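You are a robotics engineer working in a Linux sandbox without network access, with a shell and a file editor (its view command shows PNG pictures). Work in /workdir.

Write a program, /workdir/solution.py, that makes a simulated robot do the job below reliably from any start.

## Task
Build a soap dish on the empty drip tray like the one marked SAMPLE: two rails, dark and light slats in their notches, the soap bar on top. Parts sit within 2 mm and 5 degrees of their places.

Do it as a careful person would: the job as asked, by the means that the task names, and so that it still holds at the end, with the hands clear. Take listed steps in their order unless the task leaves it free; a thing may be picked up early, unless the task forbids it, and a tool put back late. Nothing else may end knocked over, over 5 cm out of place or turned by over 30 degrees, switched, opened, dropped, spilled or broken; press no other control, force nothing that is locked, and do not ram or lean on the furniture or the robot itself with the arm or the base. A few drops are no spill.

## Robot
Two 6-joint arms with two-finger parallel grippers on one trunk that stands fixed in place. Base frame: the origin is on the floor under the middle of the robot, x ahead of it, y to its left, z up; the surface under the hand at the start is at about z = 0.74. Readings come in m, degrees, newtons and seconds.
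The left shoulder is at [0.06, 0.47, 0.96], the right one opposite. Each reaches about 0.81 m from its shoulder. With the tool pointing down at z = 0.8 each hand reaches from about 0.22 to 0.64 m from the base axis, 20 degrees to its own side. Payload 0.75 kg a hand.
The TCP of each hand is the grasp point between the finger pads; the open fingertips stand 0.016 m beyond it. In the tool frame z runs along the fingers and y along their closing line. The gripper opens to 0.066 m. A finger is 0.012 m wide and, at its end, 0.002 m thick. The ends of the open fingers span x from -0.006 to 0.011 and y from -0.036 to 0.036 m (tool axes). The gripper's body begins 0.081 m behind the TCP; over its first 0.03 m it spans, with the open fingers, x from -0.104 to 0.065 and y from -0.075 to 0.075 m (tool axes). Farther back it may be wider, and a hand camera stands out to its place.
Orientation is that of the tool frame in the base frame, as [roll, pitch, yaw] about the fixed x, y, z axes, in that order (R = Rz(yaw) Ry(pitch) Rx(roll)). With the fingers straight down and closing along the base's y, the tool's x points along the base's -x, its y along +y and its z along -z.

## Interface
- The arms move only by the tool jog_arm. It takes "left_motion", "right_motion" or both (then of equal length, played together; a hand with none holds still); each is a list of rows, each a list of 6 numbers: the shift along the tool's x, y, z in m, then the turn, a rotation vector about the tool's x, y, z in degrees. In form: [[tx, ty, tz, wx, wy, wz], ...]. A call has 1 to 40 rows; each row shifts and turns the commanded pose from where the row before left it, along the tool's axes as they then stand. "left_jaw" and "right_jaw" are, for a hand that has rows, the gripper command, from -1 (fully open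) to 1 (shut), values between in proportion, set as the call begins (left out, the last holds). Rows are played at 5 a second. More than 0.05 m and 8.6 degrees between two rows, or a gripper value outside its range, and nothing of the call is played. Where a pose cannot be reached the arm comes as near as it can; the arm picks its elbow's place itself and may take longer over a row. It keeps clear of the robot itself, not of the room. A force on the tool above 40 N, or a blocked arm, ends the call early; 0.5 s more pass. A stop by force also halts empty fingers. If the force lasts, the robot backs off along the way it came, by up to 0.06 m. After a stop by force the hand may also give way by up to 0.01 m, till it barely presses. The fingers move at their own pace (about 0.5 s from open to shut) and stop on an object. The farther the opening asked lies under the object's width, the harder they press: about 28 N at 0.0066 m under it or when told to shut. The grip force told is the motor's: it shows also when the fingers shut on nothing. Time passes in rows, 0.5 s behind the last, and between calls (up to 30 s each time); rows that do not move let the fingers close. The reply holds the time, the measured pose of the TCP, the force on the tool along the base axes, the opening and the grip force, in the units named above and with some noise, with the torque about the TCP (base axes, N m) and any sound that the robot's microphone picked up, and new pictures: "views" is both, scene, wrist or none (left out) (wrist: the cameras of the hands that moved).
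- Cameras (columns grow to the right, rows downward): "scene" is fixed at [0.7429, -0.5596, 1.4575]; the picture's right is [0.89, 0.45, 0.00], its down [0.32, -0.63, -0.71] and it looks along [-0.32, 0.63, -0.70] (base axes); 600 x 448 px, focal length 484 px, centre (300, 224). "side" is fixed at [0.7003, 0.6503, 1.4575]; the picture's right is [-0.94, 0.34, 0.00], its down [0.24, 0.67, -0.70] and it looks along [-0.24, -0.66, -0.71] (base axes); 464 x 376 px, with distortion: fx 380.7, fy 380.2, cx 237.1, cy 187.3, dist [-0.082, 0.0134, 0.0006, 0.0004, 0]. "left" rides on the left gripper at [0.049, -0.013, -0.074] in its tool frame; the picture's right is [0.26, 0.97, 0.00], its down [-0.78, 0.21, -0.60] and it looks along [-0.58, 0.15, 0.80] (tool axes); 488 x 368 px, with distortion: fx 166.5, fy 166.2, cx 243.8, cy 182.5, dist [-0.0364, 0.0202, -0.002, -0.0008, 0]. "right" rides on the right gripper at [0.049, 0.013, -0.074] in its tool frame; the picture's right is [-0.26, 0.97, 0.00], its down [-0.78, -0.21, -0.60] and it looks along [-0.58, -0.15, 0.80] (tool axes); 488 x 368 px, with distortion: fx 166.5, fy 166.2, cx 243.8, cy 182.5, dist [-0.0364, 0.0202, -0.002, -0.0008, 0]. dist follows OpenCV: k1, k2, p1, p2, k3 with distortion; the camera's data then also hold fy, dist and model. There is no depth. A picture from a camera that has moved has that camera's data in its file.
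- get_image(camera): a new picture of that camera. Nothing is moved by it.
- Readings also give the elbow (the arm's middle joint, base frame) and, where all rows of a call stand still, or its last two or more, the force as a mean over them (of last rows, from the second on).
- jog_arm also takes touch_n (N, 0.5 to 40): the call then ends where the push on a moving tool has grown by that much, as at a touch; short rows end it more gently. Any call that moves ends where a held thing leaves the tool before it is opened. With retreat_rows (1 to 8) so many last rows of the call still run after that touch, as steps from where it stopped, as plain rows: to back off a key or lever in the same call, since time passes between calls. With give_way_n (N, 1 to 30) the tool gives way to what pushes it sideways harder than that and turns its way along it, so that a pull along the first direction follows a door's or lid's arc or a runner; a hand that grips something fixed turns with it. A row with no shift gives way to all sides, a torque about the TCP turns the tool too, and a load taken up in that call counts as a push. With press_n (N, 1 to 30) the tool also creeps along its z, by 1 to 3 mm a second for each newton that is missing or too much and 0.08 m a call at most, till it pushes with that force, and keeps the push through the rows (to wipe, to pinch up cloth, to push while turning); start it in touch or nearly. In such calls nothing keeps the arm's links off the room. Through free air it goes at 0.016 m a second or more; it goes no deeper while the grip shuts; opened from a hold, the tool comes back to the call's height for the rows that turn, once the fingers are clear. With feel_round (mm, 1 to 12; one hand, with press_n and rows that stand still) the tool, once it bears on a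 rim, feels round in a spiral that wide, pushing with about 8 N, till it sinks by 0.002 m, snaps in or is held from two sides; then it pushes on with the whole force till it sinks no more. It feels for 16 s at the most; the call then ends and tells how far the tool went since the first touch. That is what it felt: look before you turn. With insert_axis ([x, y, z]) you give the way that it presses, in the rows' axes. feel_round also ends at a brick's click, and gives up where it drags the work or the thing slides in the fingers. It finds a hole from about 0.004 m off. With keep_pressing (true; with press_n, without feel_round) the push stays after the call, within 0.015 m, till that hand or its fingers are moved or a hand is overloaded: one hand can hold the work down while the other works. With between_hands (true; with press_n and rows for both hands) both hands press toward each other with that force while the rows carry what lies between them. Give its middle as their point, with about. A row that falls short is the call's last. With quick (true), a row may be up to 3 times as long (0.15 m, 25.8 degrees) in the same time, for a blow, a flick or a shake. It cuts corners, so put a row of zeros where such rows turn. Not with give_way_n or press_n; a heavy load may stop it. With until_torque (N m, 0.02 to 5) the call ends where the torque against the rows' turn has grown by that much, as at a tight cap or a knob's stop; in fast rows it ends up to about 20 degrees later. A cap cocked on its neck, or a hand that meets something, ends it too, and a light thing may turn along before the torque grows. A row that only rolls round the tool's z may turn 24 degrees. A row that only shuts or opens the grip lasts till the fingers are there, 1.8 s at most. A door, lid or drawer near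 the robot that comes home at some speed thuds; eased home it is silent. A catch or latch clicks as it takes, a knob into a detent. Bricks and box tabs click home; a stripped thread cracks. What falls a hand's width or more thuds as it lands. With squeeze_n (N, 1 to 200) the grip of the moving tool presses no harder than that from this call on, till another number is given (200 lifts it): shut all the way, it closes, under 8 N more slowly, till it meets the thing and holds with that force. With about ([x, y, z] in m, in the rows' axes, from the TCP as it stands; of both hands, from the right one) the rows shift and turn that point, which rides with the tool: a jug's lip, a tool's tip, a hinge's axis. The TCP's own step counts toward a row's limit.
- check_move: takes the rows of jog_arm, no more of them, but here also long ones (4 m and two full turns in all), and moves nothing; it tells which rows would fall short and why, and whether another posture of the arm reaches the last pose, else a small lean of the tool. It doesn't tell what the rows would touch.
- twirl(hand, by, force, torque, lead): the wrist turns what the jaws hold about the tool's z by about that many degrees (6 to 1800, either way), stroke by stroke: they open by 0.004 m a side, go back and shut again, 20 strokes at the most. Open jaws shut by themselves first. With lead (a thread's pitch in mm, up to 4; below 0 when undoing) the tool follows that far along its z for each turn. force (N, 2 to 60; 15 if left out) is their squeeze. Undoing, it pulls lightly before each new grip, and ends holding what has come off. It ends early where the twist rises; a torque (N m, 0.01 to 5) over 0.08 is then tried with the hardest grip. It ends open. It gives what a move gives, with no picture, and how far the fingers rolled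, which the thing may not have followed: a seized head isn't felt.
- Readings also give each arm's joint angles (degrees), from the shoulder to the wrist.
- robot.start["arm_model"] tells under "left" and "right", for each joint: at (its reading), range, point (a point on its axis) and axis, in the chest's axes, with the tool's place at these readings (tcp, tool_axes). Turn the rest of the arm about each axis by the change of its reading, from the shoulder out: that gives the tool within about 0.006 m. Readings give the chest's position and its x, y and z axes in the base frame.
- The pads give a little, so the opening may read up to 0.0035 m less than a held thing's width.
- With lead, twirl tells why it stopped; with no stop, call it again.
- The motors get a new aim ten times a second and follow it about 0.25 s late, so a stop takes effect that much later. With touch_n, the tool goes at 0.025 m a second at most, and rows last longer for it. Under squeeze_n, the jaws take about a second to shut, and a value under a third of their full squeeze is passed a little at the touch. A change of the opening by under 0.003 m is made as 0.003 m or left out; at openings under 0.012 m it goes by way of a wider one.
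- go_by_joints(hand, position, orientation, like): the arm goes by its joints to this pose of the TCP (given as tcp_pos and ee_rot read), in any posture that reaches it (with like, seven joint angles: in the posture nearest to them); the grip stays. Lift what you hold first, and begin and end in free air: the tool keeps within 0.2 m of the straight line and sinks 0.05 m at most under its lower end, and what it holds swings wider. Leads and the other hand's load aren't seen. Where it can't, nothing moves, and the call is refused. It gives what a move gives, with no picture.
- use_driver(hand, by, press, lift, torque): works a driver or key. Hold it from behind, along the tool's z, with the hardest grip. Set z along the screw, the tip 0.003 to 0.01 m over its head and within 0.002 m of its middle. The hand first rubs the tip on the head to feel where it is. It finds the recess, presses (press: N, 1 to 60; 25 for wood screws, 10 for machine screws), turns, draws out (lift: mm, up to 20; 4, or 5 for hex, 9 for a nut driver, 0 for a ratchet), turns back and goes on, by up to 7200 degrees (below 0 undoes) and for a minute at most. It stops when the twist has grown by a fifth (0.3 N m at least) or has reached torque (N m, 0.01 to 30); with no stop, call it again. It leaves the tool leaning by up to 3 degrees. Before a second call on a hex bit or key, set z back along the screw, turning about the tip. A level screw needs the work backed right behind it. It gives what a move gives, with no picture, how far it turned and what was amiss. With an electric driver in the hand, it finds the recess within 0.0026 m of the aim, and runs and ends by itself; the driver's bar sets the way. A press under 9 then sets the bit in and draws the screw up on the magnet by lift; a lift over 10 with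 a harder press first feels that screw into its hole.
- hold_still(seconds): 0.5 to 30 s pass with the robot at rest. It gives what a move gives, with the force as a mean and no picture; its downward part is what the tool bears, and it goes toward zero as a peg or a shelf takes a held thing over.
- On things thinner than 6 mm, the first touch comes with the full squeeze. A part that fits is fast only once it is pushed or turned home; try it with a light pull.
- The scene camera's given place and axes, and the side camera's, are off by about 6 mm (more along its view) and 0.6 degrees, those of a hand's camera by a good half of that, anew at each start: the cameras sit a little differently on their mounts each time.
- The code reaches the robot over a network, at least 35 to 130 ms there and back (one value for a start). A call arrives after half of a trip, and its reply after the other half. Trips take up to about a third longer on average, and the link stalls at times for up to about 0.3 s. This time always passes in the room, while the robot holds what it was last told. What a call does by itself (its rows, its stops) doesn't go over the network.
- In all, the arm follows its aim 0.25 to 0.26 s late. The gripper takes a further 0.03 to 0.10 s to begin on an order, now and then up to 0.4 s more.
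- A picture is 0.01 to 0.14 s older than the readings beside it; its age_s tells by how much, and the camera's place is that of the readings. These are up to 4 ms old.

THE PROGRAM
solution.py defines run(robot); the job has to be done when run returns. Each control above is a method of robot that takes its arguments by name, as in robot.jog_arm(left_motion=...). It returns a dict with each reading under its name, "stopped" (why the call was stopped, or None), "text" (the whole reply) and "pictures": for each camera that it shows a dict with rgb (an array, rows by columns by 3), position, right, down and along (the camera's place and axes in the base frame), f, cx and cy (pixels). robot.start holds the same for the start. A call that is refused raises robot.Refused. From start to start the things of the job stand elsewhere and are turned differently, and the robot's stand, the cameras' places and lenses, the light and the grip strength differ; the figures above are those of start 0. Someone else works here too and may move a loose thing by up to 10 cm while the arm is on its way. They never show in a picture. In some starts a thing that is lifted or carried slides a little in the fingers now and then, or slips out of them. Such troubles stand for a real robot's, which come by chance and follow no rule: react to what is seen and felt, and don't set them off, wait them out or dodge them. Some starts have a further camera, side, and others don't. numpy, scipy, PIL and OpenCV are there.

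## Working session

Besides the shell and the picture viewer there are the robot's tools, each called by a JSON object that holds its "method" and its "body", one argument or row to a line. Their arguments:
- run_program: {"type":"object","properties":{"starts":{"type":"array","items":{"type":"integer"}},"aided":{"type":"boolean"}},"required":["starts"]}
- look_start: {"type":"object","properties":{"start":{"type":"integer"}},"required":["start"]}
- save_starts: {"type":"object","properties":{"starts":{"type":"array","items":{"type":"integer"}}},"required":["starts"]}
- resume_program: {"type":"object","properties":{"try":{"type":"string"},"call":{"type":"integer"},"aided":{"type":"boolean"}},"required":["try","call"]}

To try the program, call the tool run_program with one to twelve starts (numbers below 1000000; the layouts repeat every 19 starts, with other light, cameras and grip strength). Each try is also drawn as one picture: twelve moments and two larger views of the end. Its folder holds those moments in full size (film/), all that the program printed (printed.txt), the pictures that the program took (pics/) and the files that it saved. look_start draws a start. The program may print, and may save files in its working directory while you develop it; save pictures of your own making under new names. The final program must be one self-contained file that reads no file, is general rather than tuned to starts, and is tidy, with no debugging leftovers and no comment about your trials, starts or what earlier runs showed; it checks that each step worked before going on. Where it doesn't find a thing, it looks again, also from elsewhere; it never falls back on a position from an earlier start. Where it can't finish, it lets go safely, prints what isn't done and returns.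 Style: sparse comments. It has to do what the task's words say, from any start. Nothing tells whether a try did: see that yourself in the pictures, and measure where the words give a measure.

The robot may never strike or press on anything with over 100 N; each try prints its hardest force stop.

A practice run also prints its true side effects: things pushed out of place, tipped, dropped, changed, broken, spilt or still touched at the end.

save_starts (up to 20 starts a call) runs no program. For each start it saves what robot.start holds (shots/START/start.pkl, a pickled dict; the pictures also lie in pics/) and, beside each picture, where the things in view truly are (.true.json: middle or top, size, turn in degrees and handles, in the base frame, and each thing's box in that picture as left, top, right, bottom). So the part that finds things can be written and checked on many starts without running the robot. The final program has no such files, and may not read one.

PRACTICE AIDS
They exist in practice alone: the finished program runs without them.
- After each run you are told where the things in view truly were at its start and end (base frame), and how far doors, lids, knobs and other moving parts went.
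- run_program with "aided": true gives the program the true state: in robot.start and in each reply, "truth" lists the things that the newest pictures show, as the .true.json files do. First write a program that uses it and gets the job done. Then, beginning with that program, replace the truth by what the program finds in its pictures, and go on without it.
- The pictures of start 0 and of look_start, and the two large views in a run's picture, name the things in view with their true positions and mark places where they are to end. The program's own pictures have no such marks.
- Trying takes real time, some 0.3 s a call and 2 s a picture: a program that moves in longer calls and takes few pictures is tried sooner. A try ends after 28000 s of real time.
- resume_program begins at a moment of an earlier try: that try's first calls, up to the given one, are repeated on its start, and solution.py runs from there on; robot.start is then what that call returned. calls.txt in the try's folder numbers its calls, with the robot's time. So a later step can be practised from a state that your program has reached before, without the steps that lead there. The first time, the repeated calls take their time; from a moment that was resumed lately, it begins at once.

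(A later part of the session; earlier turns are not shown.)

```bash
cd /workdir; cat src/a_geom.py src/c_arm.py src/d_plan.py
```

```text
"""Builds the soap dish on the drip tray: two rails, five slats and the soap bar."""
from collections import Counter, namedtuple
from functools import cached_property
from itertools import islice, product

import cv2
import numpy as np
from scipy.optimize import least_squares
from scipy.spatial.transform import Rotation

MM = 1e-3
DEG = np.pi / 180
TABLE = 0.74


# ---------------------------------------------------------------- poses

def rot(axis, angle):
    c, s = np.cos(angle), np.sin(angle)
    return np.array({"x": [[1, 0, 0], [0, c, -s], [0, s, c]], "y": [[c, 0, s], [0, 1, 0], [-s, 0, c]],
                     "z": [[c, -s, 0], [s, c, 0], [0, 0, 1]]}[axis])


def frame(R=np.eye(3), p=(0, 0, 0)):
    T = np.eye(4)
    T[:3, :3], T[:3, 3] = R, p
    return T


def shift(x=0.0, y=0.0, z=0.0):
    return frame(p=(x, y, z))


def turn(axis, angle):
    return frame(rot(axis, angle))


def inv(T):
    return frame(T[:3, :3].T, -T[:3, :3].T @ T[:3, 3])


def apply(T, points):
    return np.asarray(points) @ T[:3, :3].T + T[:3, 3]


def exp(v):
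    return frame(cv2.Rodrigues(np.array(v[3:6], float))[0], v[:3])


def log(T):
    return np.r_[T[:3, 3], Rotation.from_matrix(T[:3, :3]).as_rotvec()]


def exp_many(V):
    T = np.tile(np.eye(4), (len(V), 1, 1))
    T[:, :3, :3], T[:, :3, 3] = Rotation.from_rotvec(V[:, 3:]).as_matrix(), V[:, :3]
    return T


def on_table(x, y, yaw, height=0.0):
    return frame(rot("z", yaw), (x, y, TABLE + height))


def heading(T):
    return np.arctan2(T[1, 0], T[0, 0])


def wrap(angle, period=2 * np.pi):
    return (angle + period / 2) % period - period / 2


def spread(x, y, z, rx, ry, rz):
    """Standard deviations of a pose, from millimetres and degrees."""
    return np.r_[np.array([x, y, z]) * MM, np.array([rx, ry, rz]) * DEG]


# ---------------------------------------------------------------- shapes

class Shape:
    """A box with box-shaped cuts, centred on its origin, x along its length (given in mm)."""

    def __init__(self, size, cuts=(), spacing=3.5):
        self.half = np.array(size) * MM / 2
        cuts = np.clip(np.array(cuts, float).reshape(-1, 2, 3) * MM, -self.half, self.half)
        grid = [np.unique(np.r_[-self.half[a], self.half[a], cuts[:, :, a].ravel()]) for a in range(3)]
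        mids = np.stack(np.meshgrid(*[(g[1:] + g[:-1]) / 2 for g in grid], indexing="ij"), -1)
        solid = np.ones(mids.shape[:3], bool)
        for lo, hi in cuts:
            solid &= ~((mids > lo) & (mids < hi)).all(-1)
        self.boxes = np.array([[[grid[a][i[a] + k] for a in range(3)] for k in (0, 1)]
                               for i in np.argwhere(solid)])
        edges = []
        for a in range(3):
            b, c = (a + 1) % 3, (a + 2) % 3
            cells = np.pad(solid, 1).transpose(a, b, c)
            for j, k in np.ndindex(len(grid[b]), len(grid[c])):
                around = cells[:, j:j + 2, k:k + 2].reshape(-1, 4)
                code = around @ [1, 2, 4, 8] * (around.sum(1) % 2)
                breaks = np.flatnonzero(np.diff(code))
                for i0, i1 in zip(breaks[:-1], breaks[1:]):
                    if code[i1]:
                        edge = np.zeros((2, 3))
                        edge[:, a], edge[:, b], edge[:, c] = grid[a][[i0, i1]], grid[b][j], grid[c][k]
                        edges.append(edge)
        self.edges = np.array(edges)
        self.corners = self.half * (np.array(list(np.ndindex(2, 2, 2))) * 2 - 1)
        ticks = [np.linspace(-h, h, 2 * int(2 * h / spacing / MM + 0.5) + 1)[1::2] for h in self.half]
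        skin = []
        for a, axis in enumerate(np.eye(3)):
            points = np.array(list(product(*ticks[:a], grid[a], *ticks[a + 1:])))
            below, above = (np.pad(solid, 1)[tuple(map(np.searchsorted, grid, (points + k * axis).T))] for k in (-1e-5, 1e-5))
            skin.append(np.c_[points, np.outer(below * 1 - above, axis)][below != above])
        self.skin, self.outward = np.hsplit(np.vstack(skin), 2)


RAIL_OFFSET = 27 * MM
NOTCH_PITCH = 26 * MM
NOTCH_DEPTH = 5 * MM
GROOVE_DEPTH = 8 * MM
TRAY = Shape((148, 96, 16), [[(-64.8, low, 0.2), (64.8, high, 9)] for low, high in ((-32.7, -21.3), (-16.3, 16.3), (21.3, 32.7))])
SURROUND = Shape((175.4, 123.4, 7.4), [[(-74.7, -48.7, -9), (74.7, 48.7, 9)]])
RAIL = Shape((128, 10, 20), [[(26 * k - 6.1, -9, 5), (26 * k + 6.1, 9, 11)] for k in range(-2, 3)])
SLAT = Shape((88, 11, 18), [[(27 * k - 5.7, -9, -10), (27 * k + 5.7, 9, -4)] for k in (-1, 1)])
SOAP = Shape((78, 54, 24))
SHAPES = {"tray": TRAY, "surround": SURROUND, "rail": RAIL, "dark": SLAT, "light": SLAT, "soap": SOAP}
FLOOR = TRAY.half[2] - GROOVE_DEPTH
SLAT_BOTTOM = FLOOR + 2 * RAIL.half[2] - 2 * NOTCH_DEPTH
Body = namedtuple("Body", "kind pose")
EMPTY_TRAY = [Body("tray", np.eye(4)), Body("surround", shift(z=-4.3 * MM))]


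def placed(bodies, pose):
    return [Body(kind, pose @ at) for kind, at in bodies]


def alone(kind):
    return [Body(kind, np.eye(4))]


def stages(pattern):
    """The places in the tray's frame, in the order of the work."""
    rails = [Body("rail", shift(0, k * RAIL_OFFSET, FLOOR + RAIL.half[2])) for k in (-1, 1)]
    slats = [Body(kind, shift((k - 2) * NOTCH_PITCH, 0, SLAT_BOTTOM + SLAT.half[2]) @ turn("z", np.pi / 2))
             for k, kind in enumerate(pattern)]
    return rails, slats, [Body("soap", shift(z=SLAT_BOTTOM + 2 * SLAT.half[2] + SOAP.half[2]))]


# ---------------------------------------------------------------- arm kinematics

SIDE = {"left": 1.0, "right": -1.0}
ELBOW = np.array([0.0595, 0.0, 0.3])
UPPER, BEND = np.linalg.norm(ELBOW), np.arctan2(ELBOW[0], ELBOW[2])
FORE, TOOL = 0.3, 0.1998
Q_MIN = np.array([-20, -40, 20, -110, 12, -170]) * DEG
Q_MAX = np.array([110, 68.5, 160, 110, 120, 170]) * DEG


def shoulder(side):
    return np.array([0.06, 0.47 * side, 0.96])


def links(side, q):
    """The elbow, the wrist and the tool's pose at joint angles q."""
    R = rot("z", -side * q[0]) @ rot("y", q[1])
    elbow = shoulder(side) + R @ ELBOW
    R = R @ rot("y", q[2])
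    wrist = elbow + R[:, 2] * FORE
    R = R @ rot("z", -side * q[3]) @ rot("y", q[4]) @ rot("z", -side * q[5])
    return elbow, wrist, frame(R, wrist + R[:, 2] * TOOL)


def forward(side, q):
    return links(side, q)[2]


def solve(side, T):
    """Joint angles for a tool pose, with the elbow up; beyond the arm's length the elbow comes out straight."""
    w = T[:3, 3] - T[:3, 2] * TOOL - shoulder(side)
    c = np.clip((w @ w - UPPER ** 2 - FORE ** 2) / (2 * UPPER * FORE), -1, 1)
    b = np.arccos(c)
    waist = np.arctan2(w[1], w[0])
    lift = np.arctan2(np.hypot(w[0], w[1]), w[2]) - np.arctan2(FORE * np.sin(b), UPPER + FORE * c) - BEND
    M = (rot("z", waist) @ rot("y", lift + b + BEND)).T @ T[:3, :3]
    return np.array([-side * waist, lift, b + BEND, -side * np.arctan2(M[1, 2], M[0, 2]),
                     np.arccos(np.clip(M[2, 2], -1, 1)), -side * np.arctan2(M[2, 1], -M[2, 0])])


# ---------------------------------------------------------------- hands

class Trouble(Exception):
    """A step did not work out."""


OPEN = 66 * MM
# The readings' errors: six joint offsets, then the shift and turn of the arm's base against the tray.
ERROR_SPREAD = np.r_[np.array([1.0, 0.3, 0.3, 2.5, 1.5, 3.0]) * DEG, np.array([15, 15, 2]) * MM, 1.0 * DEG]
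ERROR_DRIFT = np.r_[np.array([0.02, 0.02, 0.02, 0.08, 0.08, 0.08]) * DEG, np.array([0.3, 0.3, 0.15]) * MM, 0.01 * DEG]
# How far each joint's command has to lead it: against gravity, and against friction in the way that it goes.
SAG = np.array([0.0, -1.1, 0.35, 0.0, -0.45, 0.0]) * DEG
FRICTION = np.array([0.13, 1.3, 0.38, 0.12, 0.16, 0.15]) * DEG
REVERSAL = np.array([0.02, 0.08, 0.15, 0.05, 0.1, 0.1]) * DEG


def reachable(q):
    return bool((q >= Q_MIN).all() and (q <= Q_MAX).all())


def between(a, b, share):
    """The pose that far along the straight way from a to b."""
    return a @ exp(log(inv(a) @ b) * share)


class Hand:
    """One arm, moved in true poses: the errors of its readings are learnt from pictures of the tray."""

    def __init__(self, robot, name):
        self.robot, self.name, self.side = robot, name, SIDE[name]
        self.error, self.doubt = np.zeros(10), np.diag(ERROR_SPREAD ** 2)
        self.take(robot.start)
        self.aim = self.learnt_at = self.read
        self.mount = inv(self.read) @ View(robot.start["pictures"][name]).given
        self.trim = np.zeros((2, 6))
        self.hold = None

    def take(self, reply):
        reading = {key[len(self.name) + 1:]: value for key, value in reply.items() if key.startswith(self.name)}
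        self.read = frame(Rotation.from_euler("xyz", reading["ee_rot"], degrees=True).as_matrix(), reading["tcp_pos"])
        self.q = solve(self.side, self.read)
        self.gap = reading["finger_gap"]
        self.force = np.array(reading.get("mean force", reading["ft_force"]))

    def base(self, error):
        return shift(*shoulder(self.side)) @ frame(rot("z", error[9]), error[6:9]) @ shift(*-shoulder(self.side))

    def pose_at(self, q, error=None):
        error = self.error if error is None else error
        return self.base(error) @ forward(self.side, q + error[:6])

    @property
    def pose(self):
        return self.pose_at(self.q)

    def joints(self, pose):
        q = solve(self.side, inv(self.base(self.error)) @ pose) - self.error[:6]
        return np.r_[q[:5], wrap(q[5])]

    def play(self, aims, opening=None, rest=1, step=0.04, **options):
        """Leads the commanded pose through aims, given as the arm reads them."""
        rows = []
        for aim in aims:
            way = log(inv(self.aim) @ aim)
            count = int(max(np.linalg.norm(way[:3]) / step, np.linalg.norm(way[3:]) / (8.4 * DEG))) + 1
            stops = [between(self.aim, aim, k / count) for k in range(count + 1)]
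            rows += [(log(inv(a) @ b) / [1, 1, 1, DEG, DEG, DEG]).tolist() for a, b in zip(stops, stops[1:])]
            self.aim = aim
        rows += [[0.0] * 6] * rest
        if opening is not None:
            options[self.name + "_jaw"] = float(np.clip(1 - 2 * opening / OPEN, -1, 1))
        for k in range(0, len(rows), 40):
            reply = self.robot.jog_arm(**{self.name + "_motion": rows[k:k + 40]}, **options)
            self.take(reply)
            if reply["stopped"] or "short by" in reply["text"]:
                self.aim = self.read
                raise Trouble(f"the {self.name} arm was stopped: {reply['stopped'] or reply['text'][:300]}")
        return reply

    def follow(self, path, opening=None, rest=1):
        """Moves through joint angles, each joint led by its friction in the way that it goes."""
        way, furthest, aims = np.where(path[0] > self.q, 1, -1), self.q, []
        for q in [self.q, *path]:
            way = np.where((q - furthest) * way < -REVERSAL, -way, way)
            furthest = np.maximum(furthest * way, q * way) * way
            aims.append(forward(self.side, q + self.lag(q, way)))
        self.play(aims, opening, rest)
        trace("lag", self, path, way, aims)
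        return way

    def lag(self, q, way):
        return SAG + FRICTION * way + self.trim[(way + 1) // 2, range(6)]

    def go(self, *poses, opening=None, step=4 * MM, rest=1):
        """Moves straight from pose to pose; one that lies inside a thing presses on it."""
        path = []
        for start, pose in zip((self.pose, *poses), poses):
            way = log(inv(start) @ pose)
            count = int(max(np.linalg.norm(way[:3]) / step, np.linalg.norm(way[3:]) / (5 * DEG))) + 1
            path += [self.joints(between(start, pose, k / count)) for k in range(1, count + 1)]
        return self.follow(path, opening, rest)

    def settle(self, pose, within=None, tries=5, step=4 * MM):
        """Goes to a pose in free air, again till it is within these distances along the tool's level axes."""
        for _ in range(tries):
            way = self.go(pose, step=step)
            miss = self.joints(pose) - self.q
            self.trim += np.clip(miss, -DEG, DEG) * np.where([way < 0, way > 0], 0.35, 0.1)
            level = turn("z", np.arctan2(-pose[0, 1], pose[1, 1]))
            if within is None or (abs(apply(inv(level), self.pose[:3, 3] - pose[:3, 3])) < np.array(within) * MM).all():
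                break

    def relax(self):
        """Takes the push out of the arm, so that it stays put when the fingers open."""
        up = np.ones(6, int)
        self.play([forward(self.side, self.q + (self.lag(self.q, up) + self.lag(self.q, -up)) / 2)])

    def grip(self, opening, rest=3, **options):
        self.play([], opening, rest, **options)

    def look(self):
        return self.place(View(self.play([], views="wrist")["pictures"][self.name]))

    def place(self, view):
        view.pose = self.pose @ self.mount
        view.blocked[:] = 0
        block_fingers(view, self.mount, self.gap)
        return view

    def learn(self, view, fit, truth, slack):
        """A Kalman update from a thing that was fitted in the view and whose pose is known but for the slack."""
        seen = self.mount @ inv(view.pose) @ fit.pose
        noise = 2 * np.linalg.inv(fit.information + np.eye(6)) + np.diag(slack ** 2)
        moved = np.linalg.norm(log(inv(self.learnt_at) @ self.read) / spread(40, 40, 40, 15, 15, 25))
        doubt, error, self.learnt_at = self.doubt + np.diag((ERROR_DRIFT * (1 + moved)) ** 2), self.error, self.read

        def miss(error):
            return log(inv(self.pose_at(self.q, error) @ seen) @ truth)

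        for _ in range(3):
            J = np.stack([(miss(error + d) - miss(error)) / 1e-6 for d in np.eye(10) * 1e-6], 1)
            gain = doubt @ J.T @ np.linalg.inv(J @ doubt @ J.T + noise)
            error = self.error - gain @ (miss(error) + J @ (self.error - error))
        self.error, self.doubt = error, (np.eye(10) - gain @ J) @ doubt
        view.pose = self.pose @ self.mount
        return self.pose @ seen


# ---------------------------------------------------------------- room for the hand

def cloud(corners, spacing):
    """Points on the lines between all the corners of a convex lump (mm)."""
    corners = np.array(corners, float)
    points = np.concatenate([np.linspace(a, b, int(np.linalg.norm(b - a) / spacing) + 2)
                             for k, a in enumerate(corners) for b in corners[:k]])
    return points[np.unique(np.round(points / spacing), axis=0, return_index=True)[1]] * MM


def brick(xs, ys, zs):
    return [(x, y, z) for x in xs for y in ys for z in zs]


FINGER = np.concatenate([MM * np.array(brick((-1, 10), (0, 2.6), (16.5,))), cloud(FINGER_LUMPS[0] / MM, 7),
                         cloud(brick((-25, 27), (7, 36), (-68, -45)), 18)])
PALM = np.concatenate([cloud(brick((-25, 25), (-75, 75), (-111, -81)), 20), cloud(brick((35, 65), (-25, 25), (-95, -65)), 20),
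                       cloud(brick((-30, 30), (-35, 35), (-215, -111)), 30),
                       cloud([(x, y, z) for y in (-22, 22) for x, z in ((-103, -95), (-63, -113), (-112, -117))], 12)])
TIP = np.array([4.5, 0, 16.5]) * MM
Box = namedtuple("Box", "half pose")
STAND = [Box(np.array([0.3, 0.7, 0.03]), shift(-0.11, 0, 0.81)), Box(np.array([0.1, 0.06, 0.5]), shift(-0.02, 0, 1.2)),
         *(Box(np.array([0.1, 0.1, 0.1]), shift(0.06, y, 0.92)) for y in (-0.47, 0.47))]


def hand_points(opening):
    return np.concatenate([both_fingers(FINGER, opening), PALM])


def clearance(points, poses, boxes):
    """The least distance between the boxes and points that ride along the poses."""
    points = np.concatenate([apply(pose, points) for pose in poses])
    least = 1.0
    for half, pose in boxes:
        out = np.maximum(abs((points - pose[:3, 3]) @ pose[:3, :3]) - half, 0)
        least = min(least, np.sqrt((out * out).sum(1).min()))
    return least


def raised(pose, height):
    return shift(z=height) @ pose


def facing(way, lean):
    """The tool's axes, leaning toward a heading with the hand camera ahead."""
    return turn("z", way) @ turn("y", -lean) @ turn("x", np.pi)


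def grasp(shape, along, depth, lean, roll=0.0):
    """The tool in a part's frame, the fingertips that far along it and that far under its top."""
    return shift(along, 0, shape.half[2] - depth) @ turn("x", roll) @ facing(0, lean) @ shift(*-TIP)


def tipped(shape, roll):
    """Tips a part over its lower long edge."""
    edge = shape.half * [0, -np.sign(roll), -1]
    return shift(*edge) @ turn("x", roll) @ shift(*-edge)


def ends(pose):
    return pose, pose @ turn("z", np.pi)


def swing(side, start, goal, laps):
    """Poses that take the wrist round the shoulder and turn the tool about the vertical."""
    ends, leans = [], []
    for pose in (start, goal):
        w = pose[:3, 3] - pose[:3, 2] * TOOL - shoulder(side)
        yaw = np.arctan2(pose[1, 1], pose[0, 1])
        ends.append(np.array([np.hypot(w[0], w[1]), np.arctan2(w[1], w[0]), w[2], yaw]))
        leans.append(turn("z", -yaw) @ frame(pose[:3, :3]))
    change = ends[1] - ends[0]
    change[3] = wrap(change[3]) + 2 * np.pi * laps
    bend = np.linalg.norm(log(inv(leans[0]) @ leans[1])[3:])
    count = int(max((abs(change) / [0.035, 4 * DEG, 0.035, 7.5 * DEG]).max(), bend / (6 * DEG))) + 2
    poses = []
    for share in np.arange(1, count + 1) / count:
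        radius, azimuth, z, yaw = ends[0] + change * share
        wrist = shoulder(side) + [radius * np.cos(azimuth), radius * np.sin(azimuth), z]
        poses.append(shift(*wrist) @ turn("z", yaw) @ between(*leans, share) @ shift(z=TOOL))
    return poses


def column(pose, height):
    count = int(abs(height) / 0.025) + 1
    return [raised(pose, height * k / count) for k in range(count + 1)]


def route(hand, goal, points, boxes):
    """Joint angles along the lowest clear way to the goal: up, round and down."""
    start = hand.pose
    for level in TABLE + np.array([0.062, 0.08, 0.1, 0.13, 0.17, 0.22]):
        up, down = (column(pose, max(level - pose[2, 3], 0)) for pose in (start, goal))
        for laps in (0, 1, -1):
            across = swing(hand.side, up[-1], down[-1], laps)
            path = np.array([hand.joints(pose) for pose in up[1:] + across + down[-2::-1]])
            low, high = np.minimum(Q_MIN, hand.q) - DEG, np.maximum(Q_MAX, hand.q) + DEG
            if (path >= low).all() and (path <= high).all() and abs(np.diff(path, axis=0)).max() < 30 * DEG:
                if clearance(points, across, boxes) > 14 * MM:
                    return path
    up, down = (column(pose, max(TABLE + 0.24 - pose[2, 3], 0)) for pose in (start, goal))
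    up, down = ([q for q in map(hand.joints, poses) if q[2] > Q_MIN[2] - DEG] for poses in (up, down))
    count = int(abs(down[-1] - up[-1]).max() / (4 * DEG)) + 2
    across = np.linspace(up[-1], down[-1], count)
    if clearance(points, [hand.pose_at(q) for q in across], boxes) < 14 * MM:
        raise Trouble(f"the {hand.name} arm has no clear way")
    return np.array(up[1:] + list(across[1:]) + down[-2::-1])
```

```bash
cd /workdir; cat src/b_vis.py src/e_find.py
```

```text
# ---------------------------------------------------------------- vision

# Tones: brightness, red over green and green over blue, as logarithms and against the table.
TONES = {"tray": (-0.1, -0.4, -0.38), "surround": (0.3, -0.22, -0.27), "rail": (-0.15, 0.05, 0.03),
         "dark": (-0.57, 0.04, -0.12), "light": (0.24, -0.05, -0.04), "soap": (0.26, -0.33, -0.16)}
TONE_DOUBT = np.array([0.3, 0.06, 0.08])
TO_TONE = np.array([[1 / 3, 1, 0], [1 / 3, -1, 1], [1 / 3, 0, -1]], np.float32)
TABLE_POINTS = np.array(list(product(np.arange(0.28, 0.8, 0.015), np.arange(-0.28, 0.33, 0.015), [TABLE])))
Fit = namedtuple("Fit", "pose agree information")
Edges = namedtuple("Edges", "points ways steps owners")


class View:
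    """One picture. `pose` (camera to base) starts as given and is refined by whoever knows better."""

    def __init__(self, picture):
        u, _, vt = np.linalg.svd(np.array([picture["right"], picture["down"], picture["along"]]).T)
        self.given = frame(u @ vt, picture["position"])
        self.pose = self.given
        self.rgb = np.asarray(picture["rgb"])
        self.size = np.array(self.rgb.shape[1::-1])
        self.f = np.array([picture["f"], picture.get("fy", picture["f"])])
        self.c = np.array([picture["cx"], picture["cy"]])
        self.k = np.array(picture.get("dist", np.zeros(5)), float)
        self.image = self.rgb.astype(np.float32)
        self.blocked = np.zeros(self.rgb.shape[:2], np.uint8)
        self.tensors = {}

    def pixels(self, P):
        """Projects points given in the camera's frame."""
        z = np.maximum(P[..., 2], 1e-3)
        x, y, k = P[..., 0] / z, P[..., 1] / z, self.k
        r = np.minimum(x * x + y * y, 4.0)
        g = 1 + r * (k[0] + r * (k[1] + r * k[4]))
        return np.stack([x * g + 2 * k[2] * x * y + k[3] * (r + 2 * x * x),
                         y * g + k[2] * (r + 2 * y * y) + 2 * k[3] * x * y], -1) * self.f + self.c

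    def project(self, points):
        return self.pixels(apply(inv(self.pose), points))

    def index(self, uv):
        i = np.clip(np.rint(uv), 0, self.size - 1).astype(int)
        return i[..., 1], i[..., 0]

    def shows(self, uv):
        return ((uv > 3) & (uv < self.size - 4)).all(-1) & (self.blocked[self.index(uv)] == 0)

    def block(self, points, margin=3):
        """Marks the convex hull of points (camera frame) as hidden behind the robot."""
        points = points[points[:, 2] > 2 * MM]
        if len(points) > 2:
            hull = cv2.convexHull(np.clip(self.pixels(points), -3000, 3000).astype(np.int32))
            cv2.fillConvexPoly(self.blocked, hull, 1)
            cv2.polylines(self.blocked, [hull], True, 1, 2 * margin + 1)

    @cached_property
    def tone(self):
        tone = np.log(cv2.GaussianBlur(self.image, (0, 0), 0.8) + 8) @ TO_TONE
        uv = self.project(TABLE_POINTS)
        seen = self.shows(uv)
        tone -= np.median(tone[self.index(uv[seen])] if seen.any() else tone.reshape(-1, 3), axis=0)
        small, ground = tone[::4, ::4], 0
        for width in ((0.3, 0.04, 0.07), (0.15, 0.03, 0.05)):
            weight = np.exp(-0.5 * (((small - ground) / width) ** 2).sum(2))[..., None]
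            ground = cv2.GaussianBlur(small * weight, (0, 0), 6) / (cv2.GaussianBlur(weight, (0, 0), 6)[..., None] + 1e-3)
        return tone - cv2.resize(ground, tuple(self.size)).astype(np.float32)

    @cached_property
    def teal(self):
        return np.clip((-self.tone @ [0, 1, 0.5] - 0.3) / 0.16, 0, 1)

    @cached_property
    def wooden(self):
        """From 0 to 1: pixels that may belong to a rail or a slat."""
        bright, red, green = np.moveaxis(self.tone, 2, 0)
        apart = np.sqrt(np.where(bright < 0, bright / 0.42, bright / 0.2) ** 2 + (red / 0.08) ** 2 + (green / 0.15) ** 2)
        return np.clip(1.6 * apart - 0.6, 0, 1) * np.clip((red + 0.5 * green + 0.24) / 0.08, 0, 1)

    @cached_property
    def soapy(self):
        _, red, green = np.moveaxis(cv2.blur(self.tone, (3, 3)), 2, 0)
        stripes = np.clip((-red - 0.12) / 0.12, 0, 1) * np.clip((green + 0.32) / 0.08, 0, 1)
        return cv2.morphologyEx(stripes, cv2.MORPH_CLOSE, np.ones((7, 7), np.uint8))

    def likeness(self, tone, width):
        """From 0 to 1, for each pixel."""
        return np.exp(-0.5 * (np.maximum(abs(self.tone - tone) / width - 0.5, 0) ** 2).sum(2)).astype(np.float32)

    def cover(self, image, points, poses):
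        """For each pose, the mean of the image over those points that are in sight."""
        T = inv(self.pose) @ poses
        uv = self.pixels(points @ np.swapaxes(T[:, :3, :3], 1, 2) + T[:, None, :3, 3])
        seen = self.shows(uv)
        return (image[self.index(uv)] * seen).sum(1) / np.maximum(seen.sum(1), 0.6 * len(points) + 1e-6)

    def edginess(self, uv, normal, blur):
        """From -1 to 1: how much the picture at uv looks like an edge with that normal."""
        if blur not in self.tensors:
            soft = cv2.GaussianBlur(np.sqrt(self.image + 4) * 16, (0, 0), blur)
            gx, gy = (cv2.Sobel(soft, -1, *d) * (blur / 8) for d in ((1, 0), (0, 1)))
            self.tensors[blur] = np.stack([(gx * gx).sum(2), (gx * gy).sum(2), (gy * gy).sum(2)], -1)
        J = self.tensors[blur][self.index(uv)]
        nx, ny = normal[..., 0], normal[..., 1]
        square = J[..., 0] * nx * nx + 2 * J[..., 1] * nx * ny + J[..., 2] * ny * ny
        across, along = np.sqrt(np.abs(square)), np.sqrt(np.abs(J[..., 0] + J[..., 2] - square))
        return (across - along) / (across + along + 3.0) * self.shows(uv)

    def find_edges(self, uv, normal, steps, reach):
        """For each point, the edges along its normal: their offsets, and how well (0 to 1) they suit the expected step."""
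        s = np.arange(-reach - 2.25, reach + 2.26, 0.5)
        along = np.arange(-2.0, 2.1)[:, None] * (normal[:, ::-1] * [1, -1])[:, None, None]
        grid = (uv[:, None, None] + s[:, None, None] * normal[:, None, None] + along).astype(np.float32)
        profile = cv2.remap(self.image, grid.reshape(len(uv), -1, 2), None, cv2.INTER_CUBIC, borderMode=cv2.BORDER_REPLICATE)
        profile = np.maximum(profile.reshape(len(uv), len(s), 5, 3).mean(2), 0)
        g = np.linalg.norm(profile[:, 3:] - profile[:, :-3], axis=2)
        a, b, c = g[:, 1:-3], g[:, 2:-2], g[:, 3:-1]
        offsets = s[3:-4] + 0.25 + np.clip(0.25 * (a - c) / np.minimum(a - 2 * b + c, -1e-6), -0.25, 0.25)
        contrast = b * 8 / np.sqrt((profile[:, 5:-2] + profile[:, 2:-5]).mean(2) / 2 + 4)
        tone = np.log(profile + 8) @ TO_TONE / TONE_DOUBT
        size = (steps ** 2).sum(1, keepdims=True)
        lack = np.maximum(0.5 * size - ((tone[:, 7:] - tone[:, :-7]) * steps[:, None]).sum(2), 0)
        suits = np.exp(-0.5 * lack ** 2 / (1 + size + (0.15 * size) ** 2))
        return offsets, ((b >= a) & (b > c)) * np.clip((contrast - 2) / 8, 0, 1) * suits


def unit(vectors):
    return vectors / (np.linalg.norm(vectors, axis=-1, keepdims=True) + 1e-12)


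def cast(eye, targets, bodies):
    """How far beyond each target the ray from the eye first meets a body, and the tone that it should show there."""
    rays = unit(targets - eye)
    depth, tone = np.full(len(rays), 9.0), np.zeros((len(rays), 3))
    for kind, pose in bodies:
        start, ways = apply(inv(pose), eye), rays @ pose[:3, :3] + 1e-12
        hull = (SHAPES[kind].corners[[0, -1]] - start) / ways[:, None]
        which = np.flatnonzero(hull.min(1).max(1) < hull.max(1).min(1))
        t = (SHAPES[kind].boxes - start) / ways[which, None, None]
        enter = t.min(2)
        near = np.where((enter.max(2) < t.max(2).min(2)) & (enter.max(2) > 0), enter.max(2), 9.0)
        first = np.arange(len(which)), near.argmin(1)
        nearer = near[first] < depth[which]
        shade = 0.6 * (abs(pose[2, :3])[enter[first].argmax(1)] - 1)
        depth[which[nearer]], tone[which[nearer]] = near[first][nearer], TONES[kind] + np.outer(shade[nearer], (1, 0, 0))
    return depth - np.linalg.norm(targets - eye, axis=1), tone


def in_sight(view, points, bodies):
    keep = view.shows(view.project(points))
    keep[keep] = cast(view.pose[:3, 3], points[keep], bodies)[0] > -0.3 * MM
    return keep


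def normals(view, T, points, ways):
    """Pixels and picture normals of edge points; T, or a stack of them, leads into the camera's frame."""
    R, p = np.swapaxes(T[..., :3, :3], -1, -2), T[..., None, :3, 3]
    uv = view.pixels(points @ R + p)
    return uv, unit(view.pixels((points + ways * 1e-4) @ R + p) - uv)[..., ::-1] * [-1, 1]


def edge_points(view, edges, T, spacing):
    """Points along edges, evenly spaced in the picture, with their directions and their edges' numbers."""
    ends = apply(T, edges)
    depth = np.maximum(ends[..., 2], 5 * MM)
    length = np.linalg.norm(np.diff(ends[..., :2] / depth[..., None], axis=1)[:, 0], axis=1) * view.f[0]
    count = np.clip(length / spacing, length > 3.5, 60).astype(int) * (ends[..., 2].min(1) > 5 * MM)
    which = np.repeat(np.arange(len(edges)), count)
    u = (np.arange(len(which)) - np.repeat(np.cumsum(count) - count, count) + 0.5) / count[which]
    u = u * depth[which, 0] / (u * depth[which, 0] + (1 - u) * depth[which, 1])
    span = edges[which, 1] - edges[which, 0]
    return edges[which, 0] + u[:, None] * span, unit(span), which


def visible(view, model, pose, others=(), spacing=4):
    """The edges of a model (bodies in the frame of the pose) that the view shows, with the step in tone across them."""
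    bodies, eye = [*placed(model, pose), *others], view.pose[:3, 3]
    edges = [apply(at, SHAPES[kind].edges) for kind, at in model]
    points, ways, which = edge_points(view, np.concatenate(edges), inv(view.pose) @ pose, spacing)
    keep = in_sight(view, apply(pose, points), bodies)
    points, ways, owners = points[keep], ways[keep], np.repeat(range(len(edges)), list(map(len, edges)))[which[keep]]
    spots = apply(pose, points)
    aside = unit(np.cross(spots - eye, ways @ pose[:3, :3].T)) * np.linalg.norm(spots - eye, axis=1)[:, None] * 0.3 / view.f[0]
    steps = 0
    for sign in (-1, 1):
        beyond, tone = cast(eye, spots + sign * aside, bodies)
        shadow = np.minimum(beyond, spots[:, 2] - TABLE + 3 * MM)
        steps = steps + sign * (tone - np.outer((shadow > 2 * MM) & (shadow < 26 * MM), (0.2, 0, 0))) / TONE_DOUBT
    return Edges(points, ways, steps, owners)


def edge_merit(view, edges, poses, blur):
    return view.edginess(*normals(view, inv(view.pose) @ poses, *edges[:2]), blur).sum(1) / max(len(edges.points), 15)


def climb(merit, pose, sigma, pivot, tries):
    """Random search with shrinking steps; sigma is the pose's spread in the axes of pose @ pivot."""
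    rng = np.random.default_rng(0)
    pool = np.zeros((1, 6))
    for scale, blur, count in ((1.0, 2.5, tries), (0.3, 2.0, tries // 2), (0.12, 1.2, tries // 3), (0.05, 1.2, tries // 3)):
        steps = np.vstack([pool, pool[np.arange(count) % len(pool)] + rng.normal(size=(count, 6)) * sigma * scale])
        poses = pose @ pivot @ exp_many(steps) @ inv(pivot)
        order = np.argsort(0.004 * ((steps / sigma) ** 2).sum(1) - merit(poses, blur))
        pool = steps[order[:12]]
    return poses[order[0]]


def seeds(J, offsets, suits, x, sigma, reach):
    """Those of many random steps that bring the most edge points near fitting edges."""
    ticks = np.arange(-reach, reach + 0.1, 0.25)
    table = (suits[..., None] * np.exp(-0.5 * ((ticks - offsets[..., None]) / max(reach / 6, 0.8)) ** 2)).max(1)
    table[:, [0, -1]] = 0
    scatter = np.linalg.cholesky(np.linalg.inv(12 * J.T @ J / len(J) / reach ** 2 + np.diag(sigma ** -2.0)))
    steps = np.random.default_rng(0).normal(size=(4000, 6)) @ scatter.T
    merit = table[np.arange(len(J)), np.clip((steps @ J.T + reach) * 4 + 0.5, 0, len(ticks) - 1).astype(int)].mean(1)
    return steps[np.argsort(0.003 * (((x + steps) / sigma) ** 2).sum(1) - merit)[:30]]


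def fit_edges(view, edges_at, pose, sigma, pivot=np.eye(4), prior=None, reach=5, count=1):
    """Fits edges to a fraction of a pixel, from up to `reach` pixels off; sigma counts in the axes of prior @ pivot.

    Of `count` bodies, all but the first may also slide a little by themselves."""
    prior = pose if prior is None else prior
    x, slides = log(inv(prior @ pivot) @ pose @ pivot), np.zeros(2 * count - 2)
    stiffness = np.diag(np.r_[sigma, np.full(len(slides), 0.6 * MM)] ** -2.0)

    def at(x):
        return prior @ pivot @ exp(x) @ inv(pivot)

    for wide in (reach, 2, 2):
        points, ways, steps, owners = edges_at(at(x))
        if len(points) < 6:
            return Fit(at(x), 0.0, np.zeros((6, 6)))
        uv, normal = normals(view, inv(view.pose) @ at(x), points, ways)
        nudged = [at(x + d) for d in np.eye(6) * 1e-5] + [at(x) @ shift(x=1e-5), at(x) @ shift(y=1e-5)]
        J = np.stack([((view.project(apply(T, points)) - uv) * normal).sum(1) / 1e-5 for T in nudged], 1)
        J = np.hstack([J[:, :6], *(J[:, 6:] * (owners == k)[:, None] for k in range(1, count))])
        offsets, suits = view.find_edges(uv, normal, steps, wide)
        order = np.argsort(-suits, axis=1)[:, :wide]
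        offsets, suits = (np.take_along_axis(a, order, 1) for a in (offsets, suits))
        gap = uv[:, None] - uv
        across = abs((gap * normal).sum(2))
        clear = np.where(((across > 0.3) & (across < 2.5) & ((gap ** 2).sum(2) < 16)).any(1), 0.3, 1.0)
        moves = np.r_[np.zeros(6), slides][None]
        if wide > 2:
            moves = np.vstack([moves, np.pad(seeds(J[:, :6], offsets, suits, x, sigma, wide), ((0, 0), (0, len(slides))))])
        for width in (1.5, 1.2, 1.0, 0.8, 0.7, 0.6, 0.5, 0.5)[-8 if wide > 2 else -4:]:
            miss = offsets - (moves @ J.T)[..., None]
            near = suits / (1 + (miss / width) ** 2)
            which = np.arange(len(J)), near.argmax(2)
            weight = clear * near.max(2) ** 2 / (suits[which] + 1e-9)
            matrices = J.T * weight[:, None] @ J + stiffness
            moves = np.linalg.solve(matrices, ((weight * offsets[which]) @ J - stiffness[:, :6] @ x)[..., None])[..., 0]
        best = (near.max(2) @ clear - (((x + moves[:, :6]) / sigma) ** 2).sum(1)).argmax()
        x, slides = x + moves[best, :6], moves[best, 6:]
    expected = clear * np.clip(np.linalg.norm(steps, axis=1) / 1.5, 0.15, 1)
    agree = expected @ ((abs(miss[best]) < 0.8) & (suits > 0.3)).any(1) / max(expected.sum(), 8)
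    KEEP[:] = [points, ways, steps, owners, J, weight[best], offsets[which][best], moves[best], normal, uv, suits[which][best]]
    return Fit(at(x), agree, np.linalg.inv(np.linalg.inv(matrices[best])[:6, :6]) - stiffness[:6, :6])


KEEP = []


def align(view, model, pose, sigma, others=(), pivot=np.eye(4), prior=None, reach=5):
    return fit_edges(view, lambda at: visible(view, model, at, others), pose, sigma, pivot, prior, reach, len(model))


# One finger in the tool's frame, y counted from its pad: three sharp edges and three convex lumps.
FINGER_EDGES = MM * np.array([[(10.08, 0.19, 16.63), (2.48, 0.0, 16.3)], [(-1.62, 0.26, 15.05), (-22.83, 6.08, -44.0)],
                              [(8.79, 2.62, 15.85), (13.79, 12.41, -8.2)]])
FINGER_LUMPS = [MM * np.array(lump) for lump in (
    [(10, 0, 16.6), (9, 2.6, 16), (-1, 0, 16), (-1, 2.6, 16), (-27, 7, -55), (-27, 26, -55), (20, 5, -38), (20, 25, -38)],
    [(x, y, z) for x, z in ((20, -37), (25.5, -40), (28, -46), (27, -55), (20, -60)) for y in (6, 28)],
    [(x, y, z) for x in (-25, 0, 21) for y in (7, 20, 36) for z in (-56, -68)])]


def both_fingers(points, gap):
    one = points + [0, gap / 2, 0]
    return np.concatenate([one, one * [1, -1, 1]])


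def block_fingers(view, mount, gap):
    for lump in FINGER_LUMPS:
        for points in np.split(both_fingers(lump, gap), 2):
            view.block(apply(inv(mount), points))


def find_mount(view, mount, gap):
    """Where the hand camera truly sits on the tool, from the outline of the open fingers, and how well they fit."""
    tool = view.pose @ inv(mount)
    points, ways, _ = edge_points(view, both_fingers(FINGER_EDGES, gap), inv(mount), 3)
    edges, sigma = Edges(points, ways, np.zeros_like(points), None), spread(4.5, 4.5, 4.5, 0.2, 0.2, 0.2)
    rough = climb(lambda poses, blur: edge_merit(view, edges, poses, blur), tool, sigma, mount, 4000)
    fit = fit_edges(view, lambda at: edges, rough, sigma, mount, tool, 3)
    return inv(fit.pose) @ view.pose, fit.agree


# ---------------------------------------------------------------- finding things

CELL = 3 * MM
GRID = np.stack(np.meshgrid(np.arange(0.2, 0.98, CELL), np.arange(-0.48, 0.46, CELL), indexing="ij"), -1)
SAMPLE_BLOCK = 32 * MM
KINDS = {RAIL: ["rail"], SLAT: ["dark", "light"], SOAP: ["soap"]}
TONE_WIDTH = {"rail": (0.25, 0.035, 0.07), "dark": (0.22, 0.04, 0.07), "light": (0.13, 0.03, 0.06), "soap": (0.4, 0.12, 0.08)}
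FLAT = spread(2, 1.5, 0.02, 0.02, 0.02, 1.5)
Sighting = namedtuple("Sighting", "merit kind pose")


def outline(half_x, half_y, z, count=8):
    """Points round a level rectangle."""
    u = np.arange(count) * 2 / count - 1
    ring = np.concatenate([np.c_[u, -np.ones(count)], np.c_[np.ones(count), u]])
    return np.c_[np.vstack([ring, -ring]) * [half_x, half_y], np.full(4 * count, z)]


def lattice(half, counts):
    return np.array(list(product(*(np.linspace(-h, h, n) for h, n in zip(half, counts)))))


def from_above(view, image, height):
    uv = view.project(np.dstack([GRID, np.full(GRID.shape[:2], TABLE + height)]))
    return (image[view.index(uv)] * view.shows(uv)).astype(np.float32)


def peaks(top, half, rim, count):
    """Level poses at which a map of the table fills a rectangle, and not the rim (from, to) round it."""
    span = np.arange(-36, 37) * CELL
    x, y = np.meshgrid(span, span, indexing="ij")
    yaws, maps = np.arange(0, 180, 7.5) * DEG, []
    for yaw in yaws:
        out = np.maximum(abs(x * np.cos(yaw) + y * np.sin(yaw)) - half[0], abs(y * np.cos(yaw) - x * np.sin(yaw)) - half[1])
        inner, outer = out <= 0, (out > rim[0]) & (out < rim[1])
        maps.append(cv2.filter2D(top, -1, inner / inner.sum() - outer / outer.sum()))
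    best, which = np.max(maps, 0), np.argmax(maps, 0)
    cells = np.argwhere((best >= cv2.dilate(best, np.ones((11, 11)))) & (best > 0.2))
    cells = sorted(map(tuple, cells), key=lambda cell: -best[cell])[:count]
    return [on_table(*GRID[cell], yaws[which[cell]]) for cell in cells]


def fit_tray(view, guess, sigma, seated=(), others=(), pivot=np.eye(4)):
    """The tray's pose, by its colour and then by edges; seated parts are given in its frame."""
    model, teal, rng = [*EMPTY_TRAY, *seated], view.teal ** 3, np.random.default_rng(0)
    own, rest = (rng.permutation(points[in_sight(view, apply(guess, points), [*placed(model, guess), *others])])[:400]
                 for points in (TRAY.skin, np.vstack([apply(at, SHAPES[kind].skin) for kind, at in model[1:]])))
    rough = climb(lambda poses, _: 2 * (view.cover(teal, own, poses) - view.cover(teal, rest, poses)), guess, sigma, pivot, 1500)
    return align(view, model, rough, np.minimum(2 * sigma, spread(5, 5, 5, 3, 3, 3)), others, reach=7)


def find_tray(view):
    """The empty tray's pose on the table, as a fit."""
    fits = [fit_tray(view, raised(pose, TRAY.half[2]), spread(6, 6, 0.02, 0.02, 0.02, 4))
            for pose in peaks(from_above(view, view.teal, 2 * TRAY.half[2]), TRAY.half, (18 * MM, 30 * MM), 3)]
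    return max(fits, key=lambda fit: fit.agree, default=None)


def tone_miss(view, kind, pose, others=()):
    """How far the uppermost face is off the tone of that kind, in widths."""
    shape = SHAPES[kind]
    up = shape.outward @ pose[2, :3] > 0.6
    points = apply(pose, np.where(shape.outward == 0, shape.skin * (0.9, 0.6, 0.6), shape.skin)[up])
    points = points[in_sight(view, points, [Body(kind, pose), *others])]
    if len(points) < 5:
        return 9.0
    return np.linalg.norm((np.median(view.tone[view.index(view.project(points))], axis=0) - TONES[kind]) / TONE_WIDTH[kind])


def fill_merit(view, shape, pose, thing):
    """Judges poses near this one by a filled outline with bare table round it."""
    eye = apply(inv(pose), view.pose[:3, 3])
    pixel = np.linalg.norm(eye) / view.f[0]
    around = np.vstack([outline(*(shape.half[:2] + k * pixel + MM), z * (shape.half[2] + k * pixel + MM), 12)
                        for k, z in product((1.5, 3), (-1, 1))])
    t = (np.array([-shape.half - pixel, shape.half + pixel]) - eye) / (around - eye + 1e-12)[:, None]
    around = around[t.min(1).max(1) > t.max(1).min(1)]
    inside, ends = lattice(shape.half - 0.7 * pixel, (12, 2, 3)), around[abs(around[:, 0]) > shape.half[0]]
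    return lambda poses: (view.cover(thing, inside, poses) - 0.7 * view.cover(thing, around, poses)
                          - 0.3 * view.cover(thing, ends, poses))


def sight(view, kinds, guess, sigma, others=(), close=FLAT, tries=600):
    """Settles a rough pose on the part that the view shows there; sigma counts along the table."""
    shape, pivot = SHAPES[kinds[0]], frame(guess[:3, :3].T @ rot("z", heading(guess)))
    thing = view.soapy if shape is SOAP else view.wooden
    fill, edges = fill_merit(view, shape, guess, thing), visible(view, alone(kinds[0]), guess, others)
    pose = climb(lambda poses, blur: fill(poses) + edge_merit(view, edges, poses, min(blur, 1.5)), guess, sigma, pivot, tries)
    kind = min(kinds, key=lambda kind: tone_miss(view, kind, pose, others))
    fit = align(view, alone(kind), pose, close, others, pivot, reach=3)
    filled, off = fill_merit(view, shape, fit.pose, thing)(fit.pose[None])[0], tone_miss(view, kind, fit.pose, others)
    FEAT[:] = [fit.agree, filled, off]
    return Sighting(fit.agree + 0.7 * filled - 0.2 * max(off - 1.5, 0), kind, fit.pose)


FEAT = []


def lying(shape, x, y, yaw, quarters=0):
    """A part on the table, rolled over by so many quarter turns."""
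    return on_table(x, y, yaw, shape.half[2 - quarters % 2]) @ turn("x", quarters * np.pi / 2)


def find_parts(view, region, postures=(0,)):
    """All that looks like a rail, a slat or a soap bar on that region of the table."""
    found = []
    for shapes, thing, half, rim, count in (((RAIL, SLAT), view.wooden, (0.04, 0.005), (0.013, 0.025), 16),
                                            ((SOAP,), view.soapy, SOAP.half, (0.012, 0.024), 2)):
        for rough, shape, quarters in product(peaks(from_above(view, thing, 0.012) * region, half, rim, count), shapes, postures):
            if not (shape is SOAP and quarters):
                sigma = spread(16 if shape is RAIL else 7, 4, 0.02, 0.02, 0.02, 6)
                found.append(sight(view, KINDS[shape], lying(shape, *rough[:2, 3], heading(rough), quarters), sigma))
                FOUND.append((*found[-1], *FEAT))
    return found


FOUND = []


def find_sample(view):
    """The sample's tray, found by the soap bar that lies high on it."""
    top, found = stages(["dark"] * 5)[2][0].pose, []
    height = SAMPLE_BLOCK + TRAY.half[2] + top[2, 3]
    for rough in peaks(from_above(view, view.soapy, height), SOAP.half, (0.012, 0.024), 3):
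        merit, _, pose = sight(view, ["soap"], raised(rough, height), spread(5, 5, 0.02, 0.02, 0.02, 8))
        tray = pose @ inv(top)
        rim = view.cover(view.teal, outline(*(TRAY.half[:2] - 5 * MM), TRAY.half[2]), tray[None])[0]
        found += [Sighting(merit + 2 * rim, "sample", tray)] if rim > 0.15 else []
    return max(found, key=lambda s: s.merit, default=None)


def slat_tones(view, sample):
    """For each of the sample's slats, the brightness of the ends that show beside the soap."""
    _, slats, soap = stages(["dark"] * 5)
    ends = list(product(np.array([-40, -36, -32, 32, 36, 40]) * MM, (-2 * MM, 0, 2 * MM), [SLAT.half[2]]))
    spots = [apply(sample @ seat.pose, ends) for seat in slats]
    return [list(view.tone[view.index(view.project(p[in_sight(view, p, placed(soap, sample))]))][:, 0]) for p in spots]


def find_bottles(view):
    """Upright poses of the tall brown bottles that stand near the work."""
    brown = view.likeness((-1.1, 0.29, 0.13), (0.3, 0.09, 0.2))
    column = cv2.blur(np.mean([from_above(view, brown, z) for z in np.arange(5, 70, 10) * MM], axis=0), (11, 11))
    cells = np.argwhere((column >= cv2.dilate(column, np.ones((31, 31)))) & (column > 0.42))
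    return [Sighting(column[i, j], "bottle", on_table(*GRID[i, j], 0, 0.05)) for i, j in cells]
```

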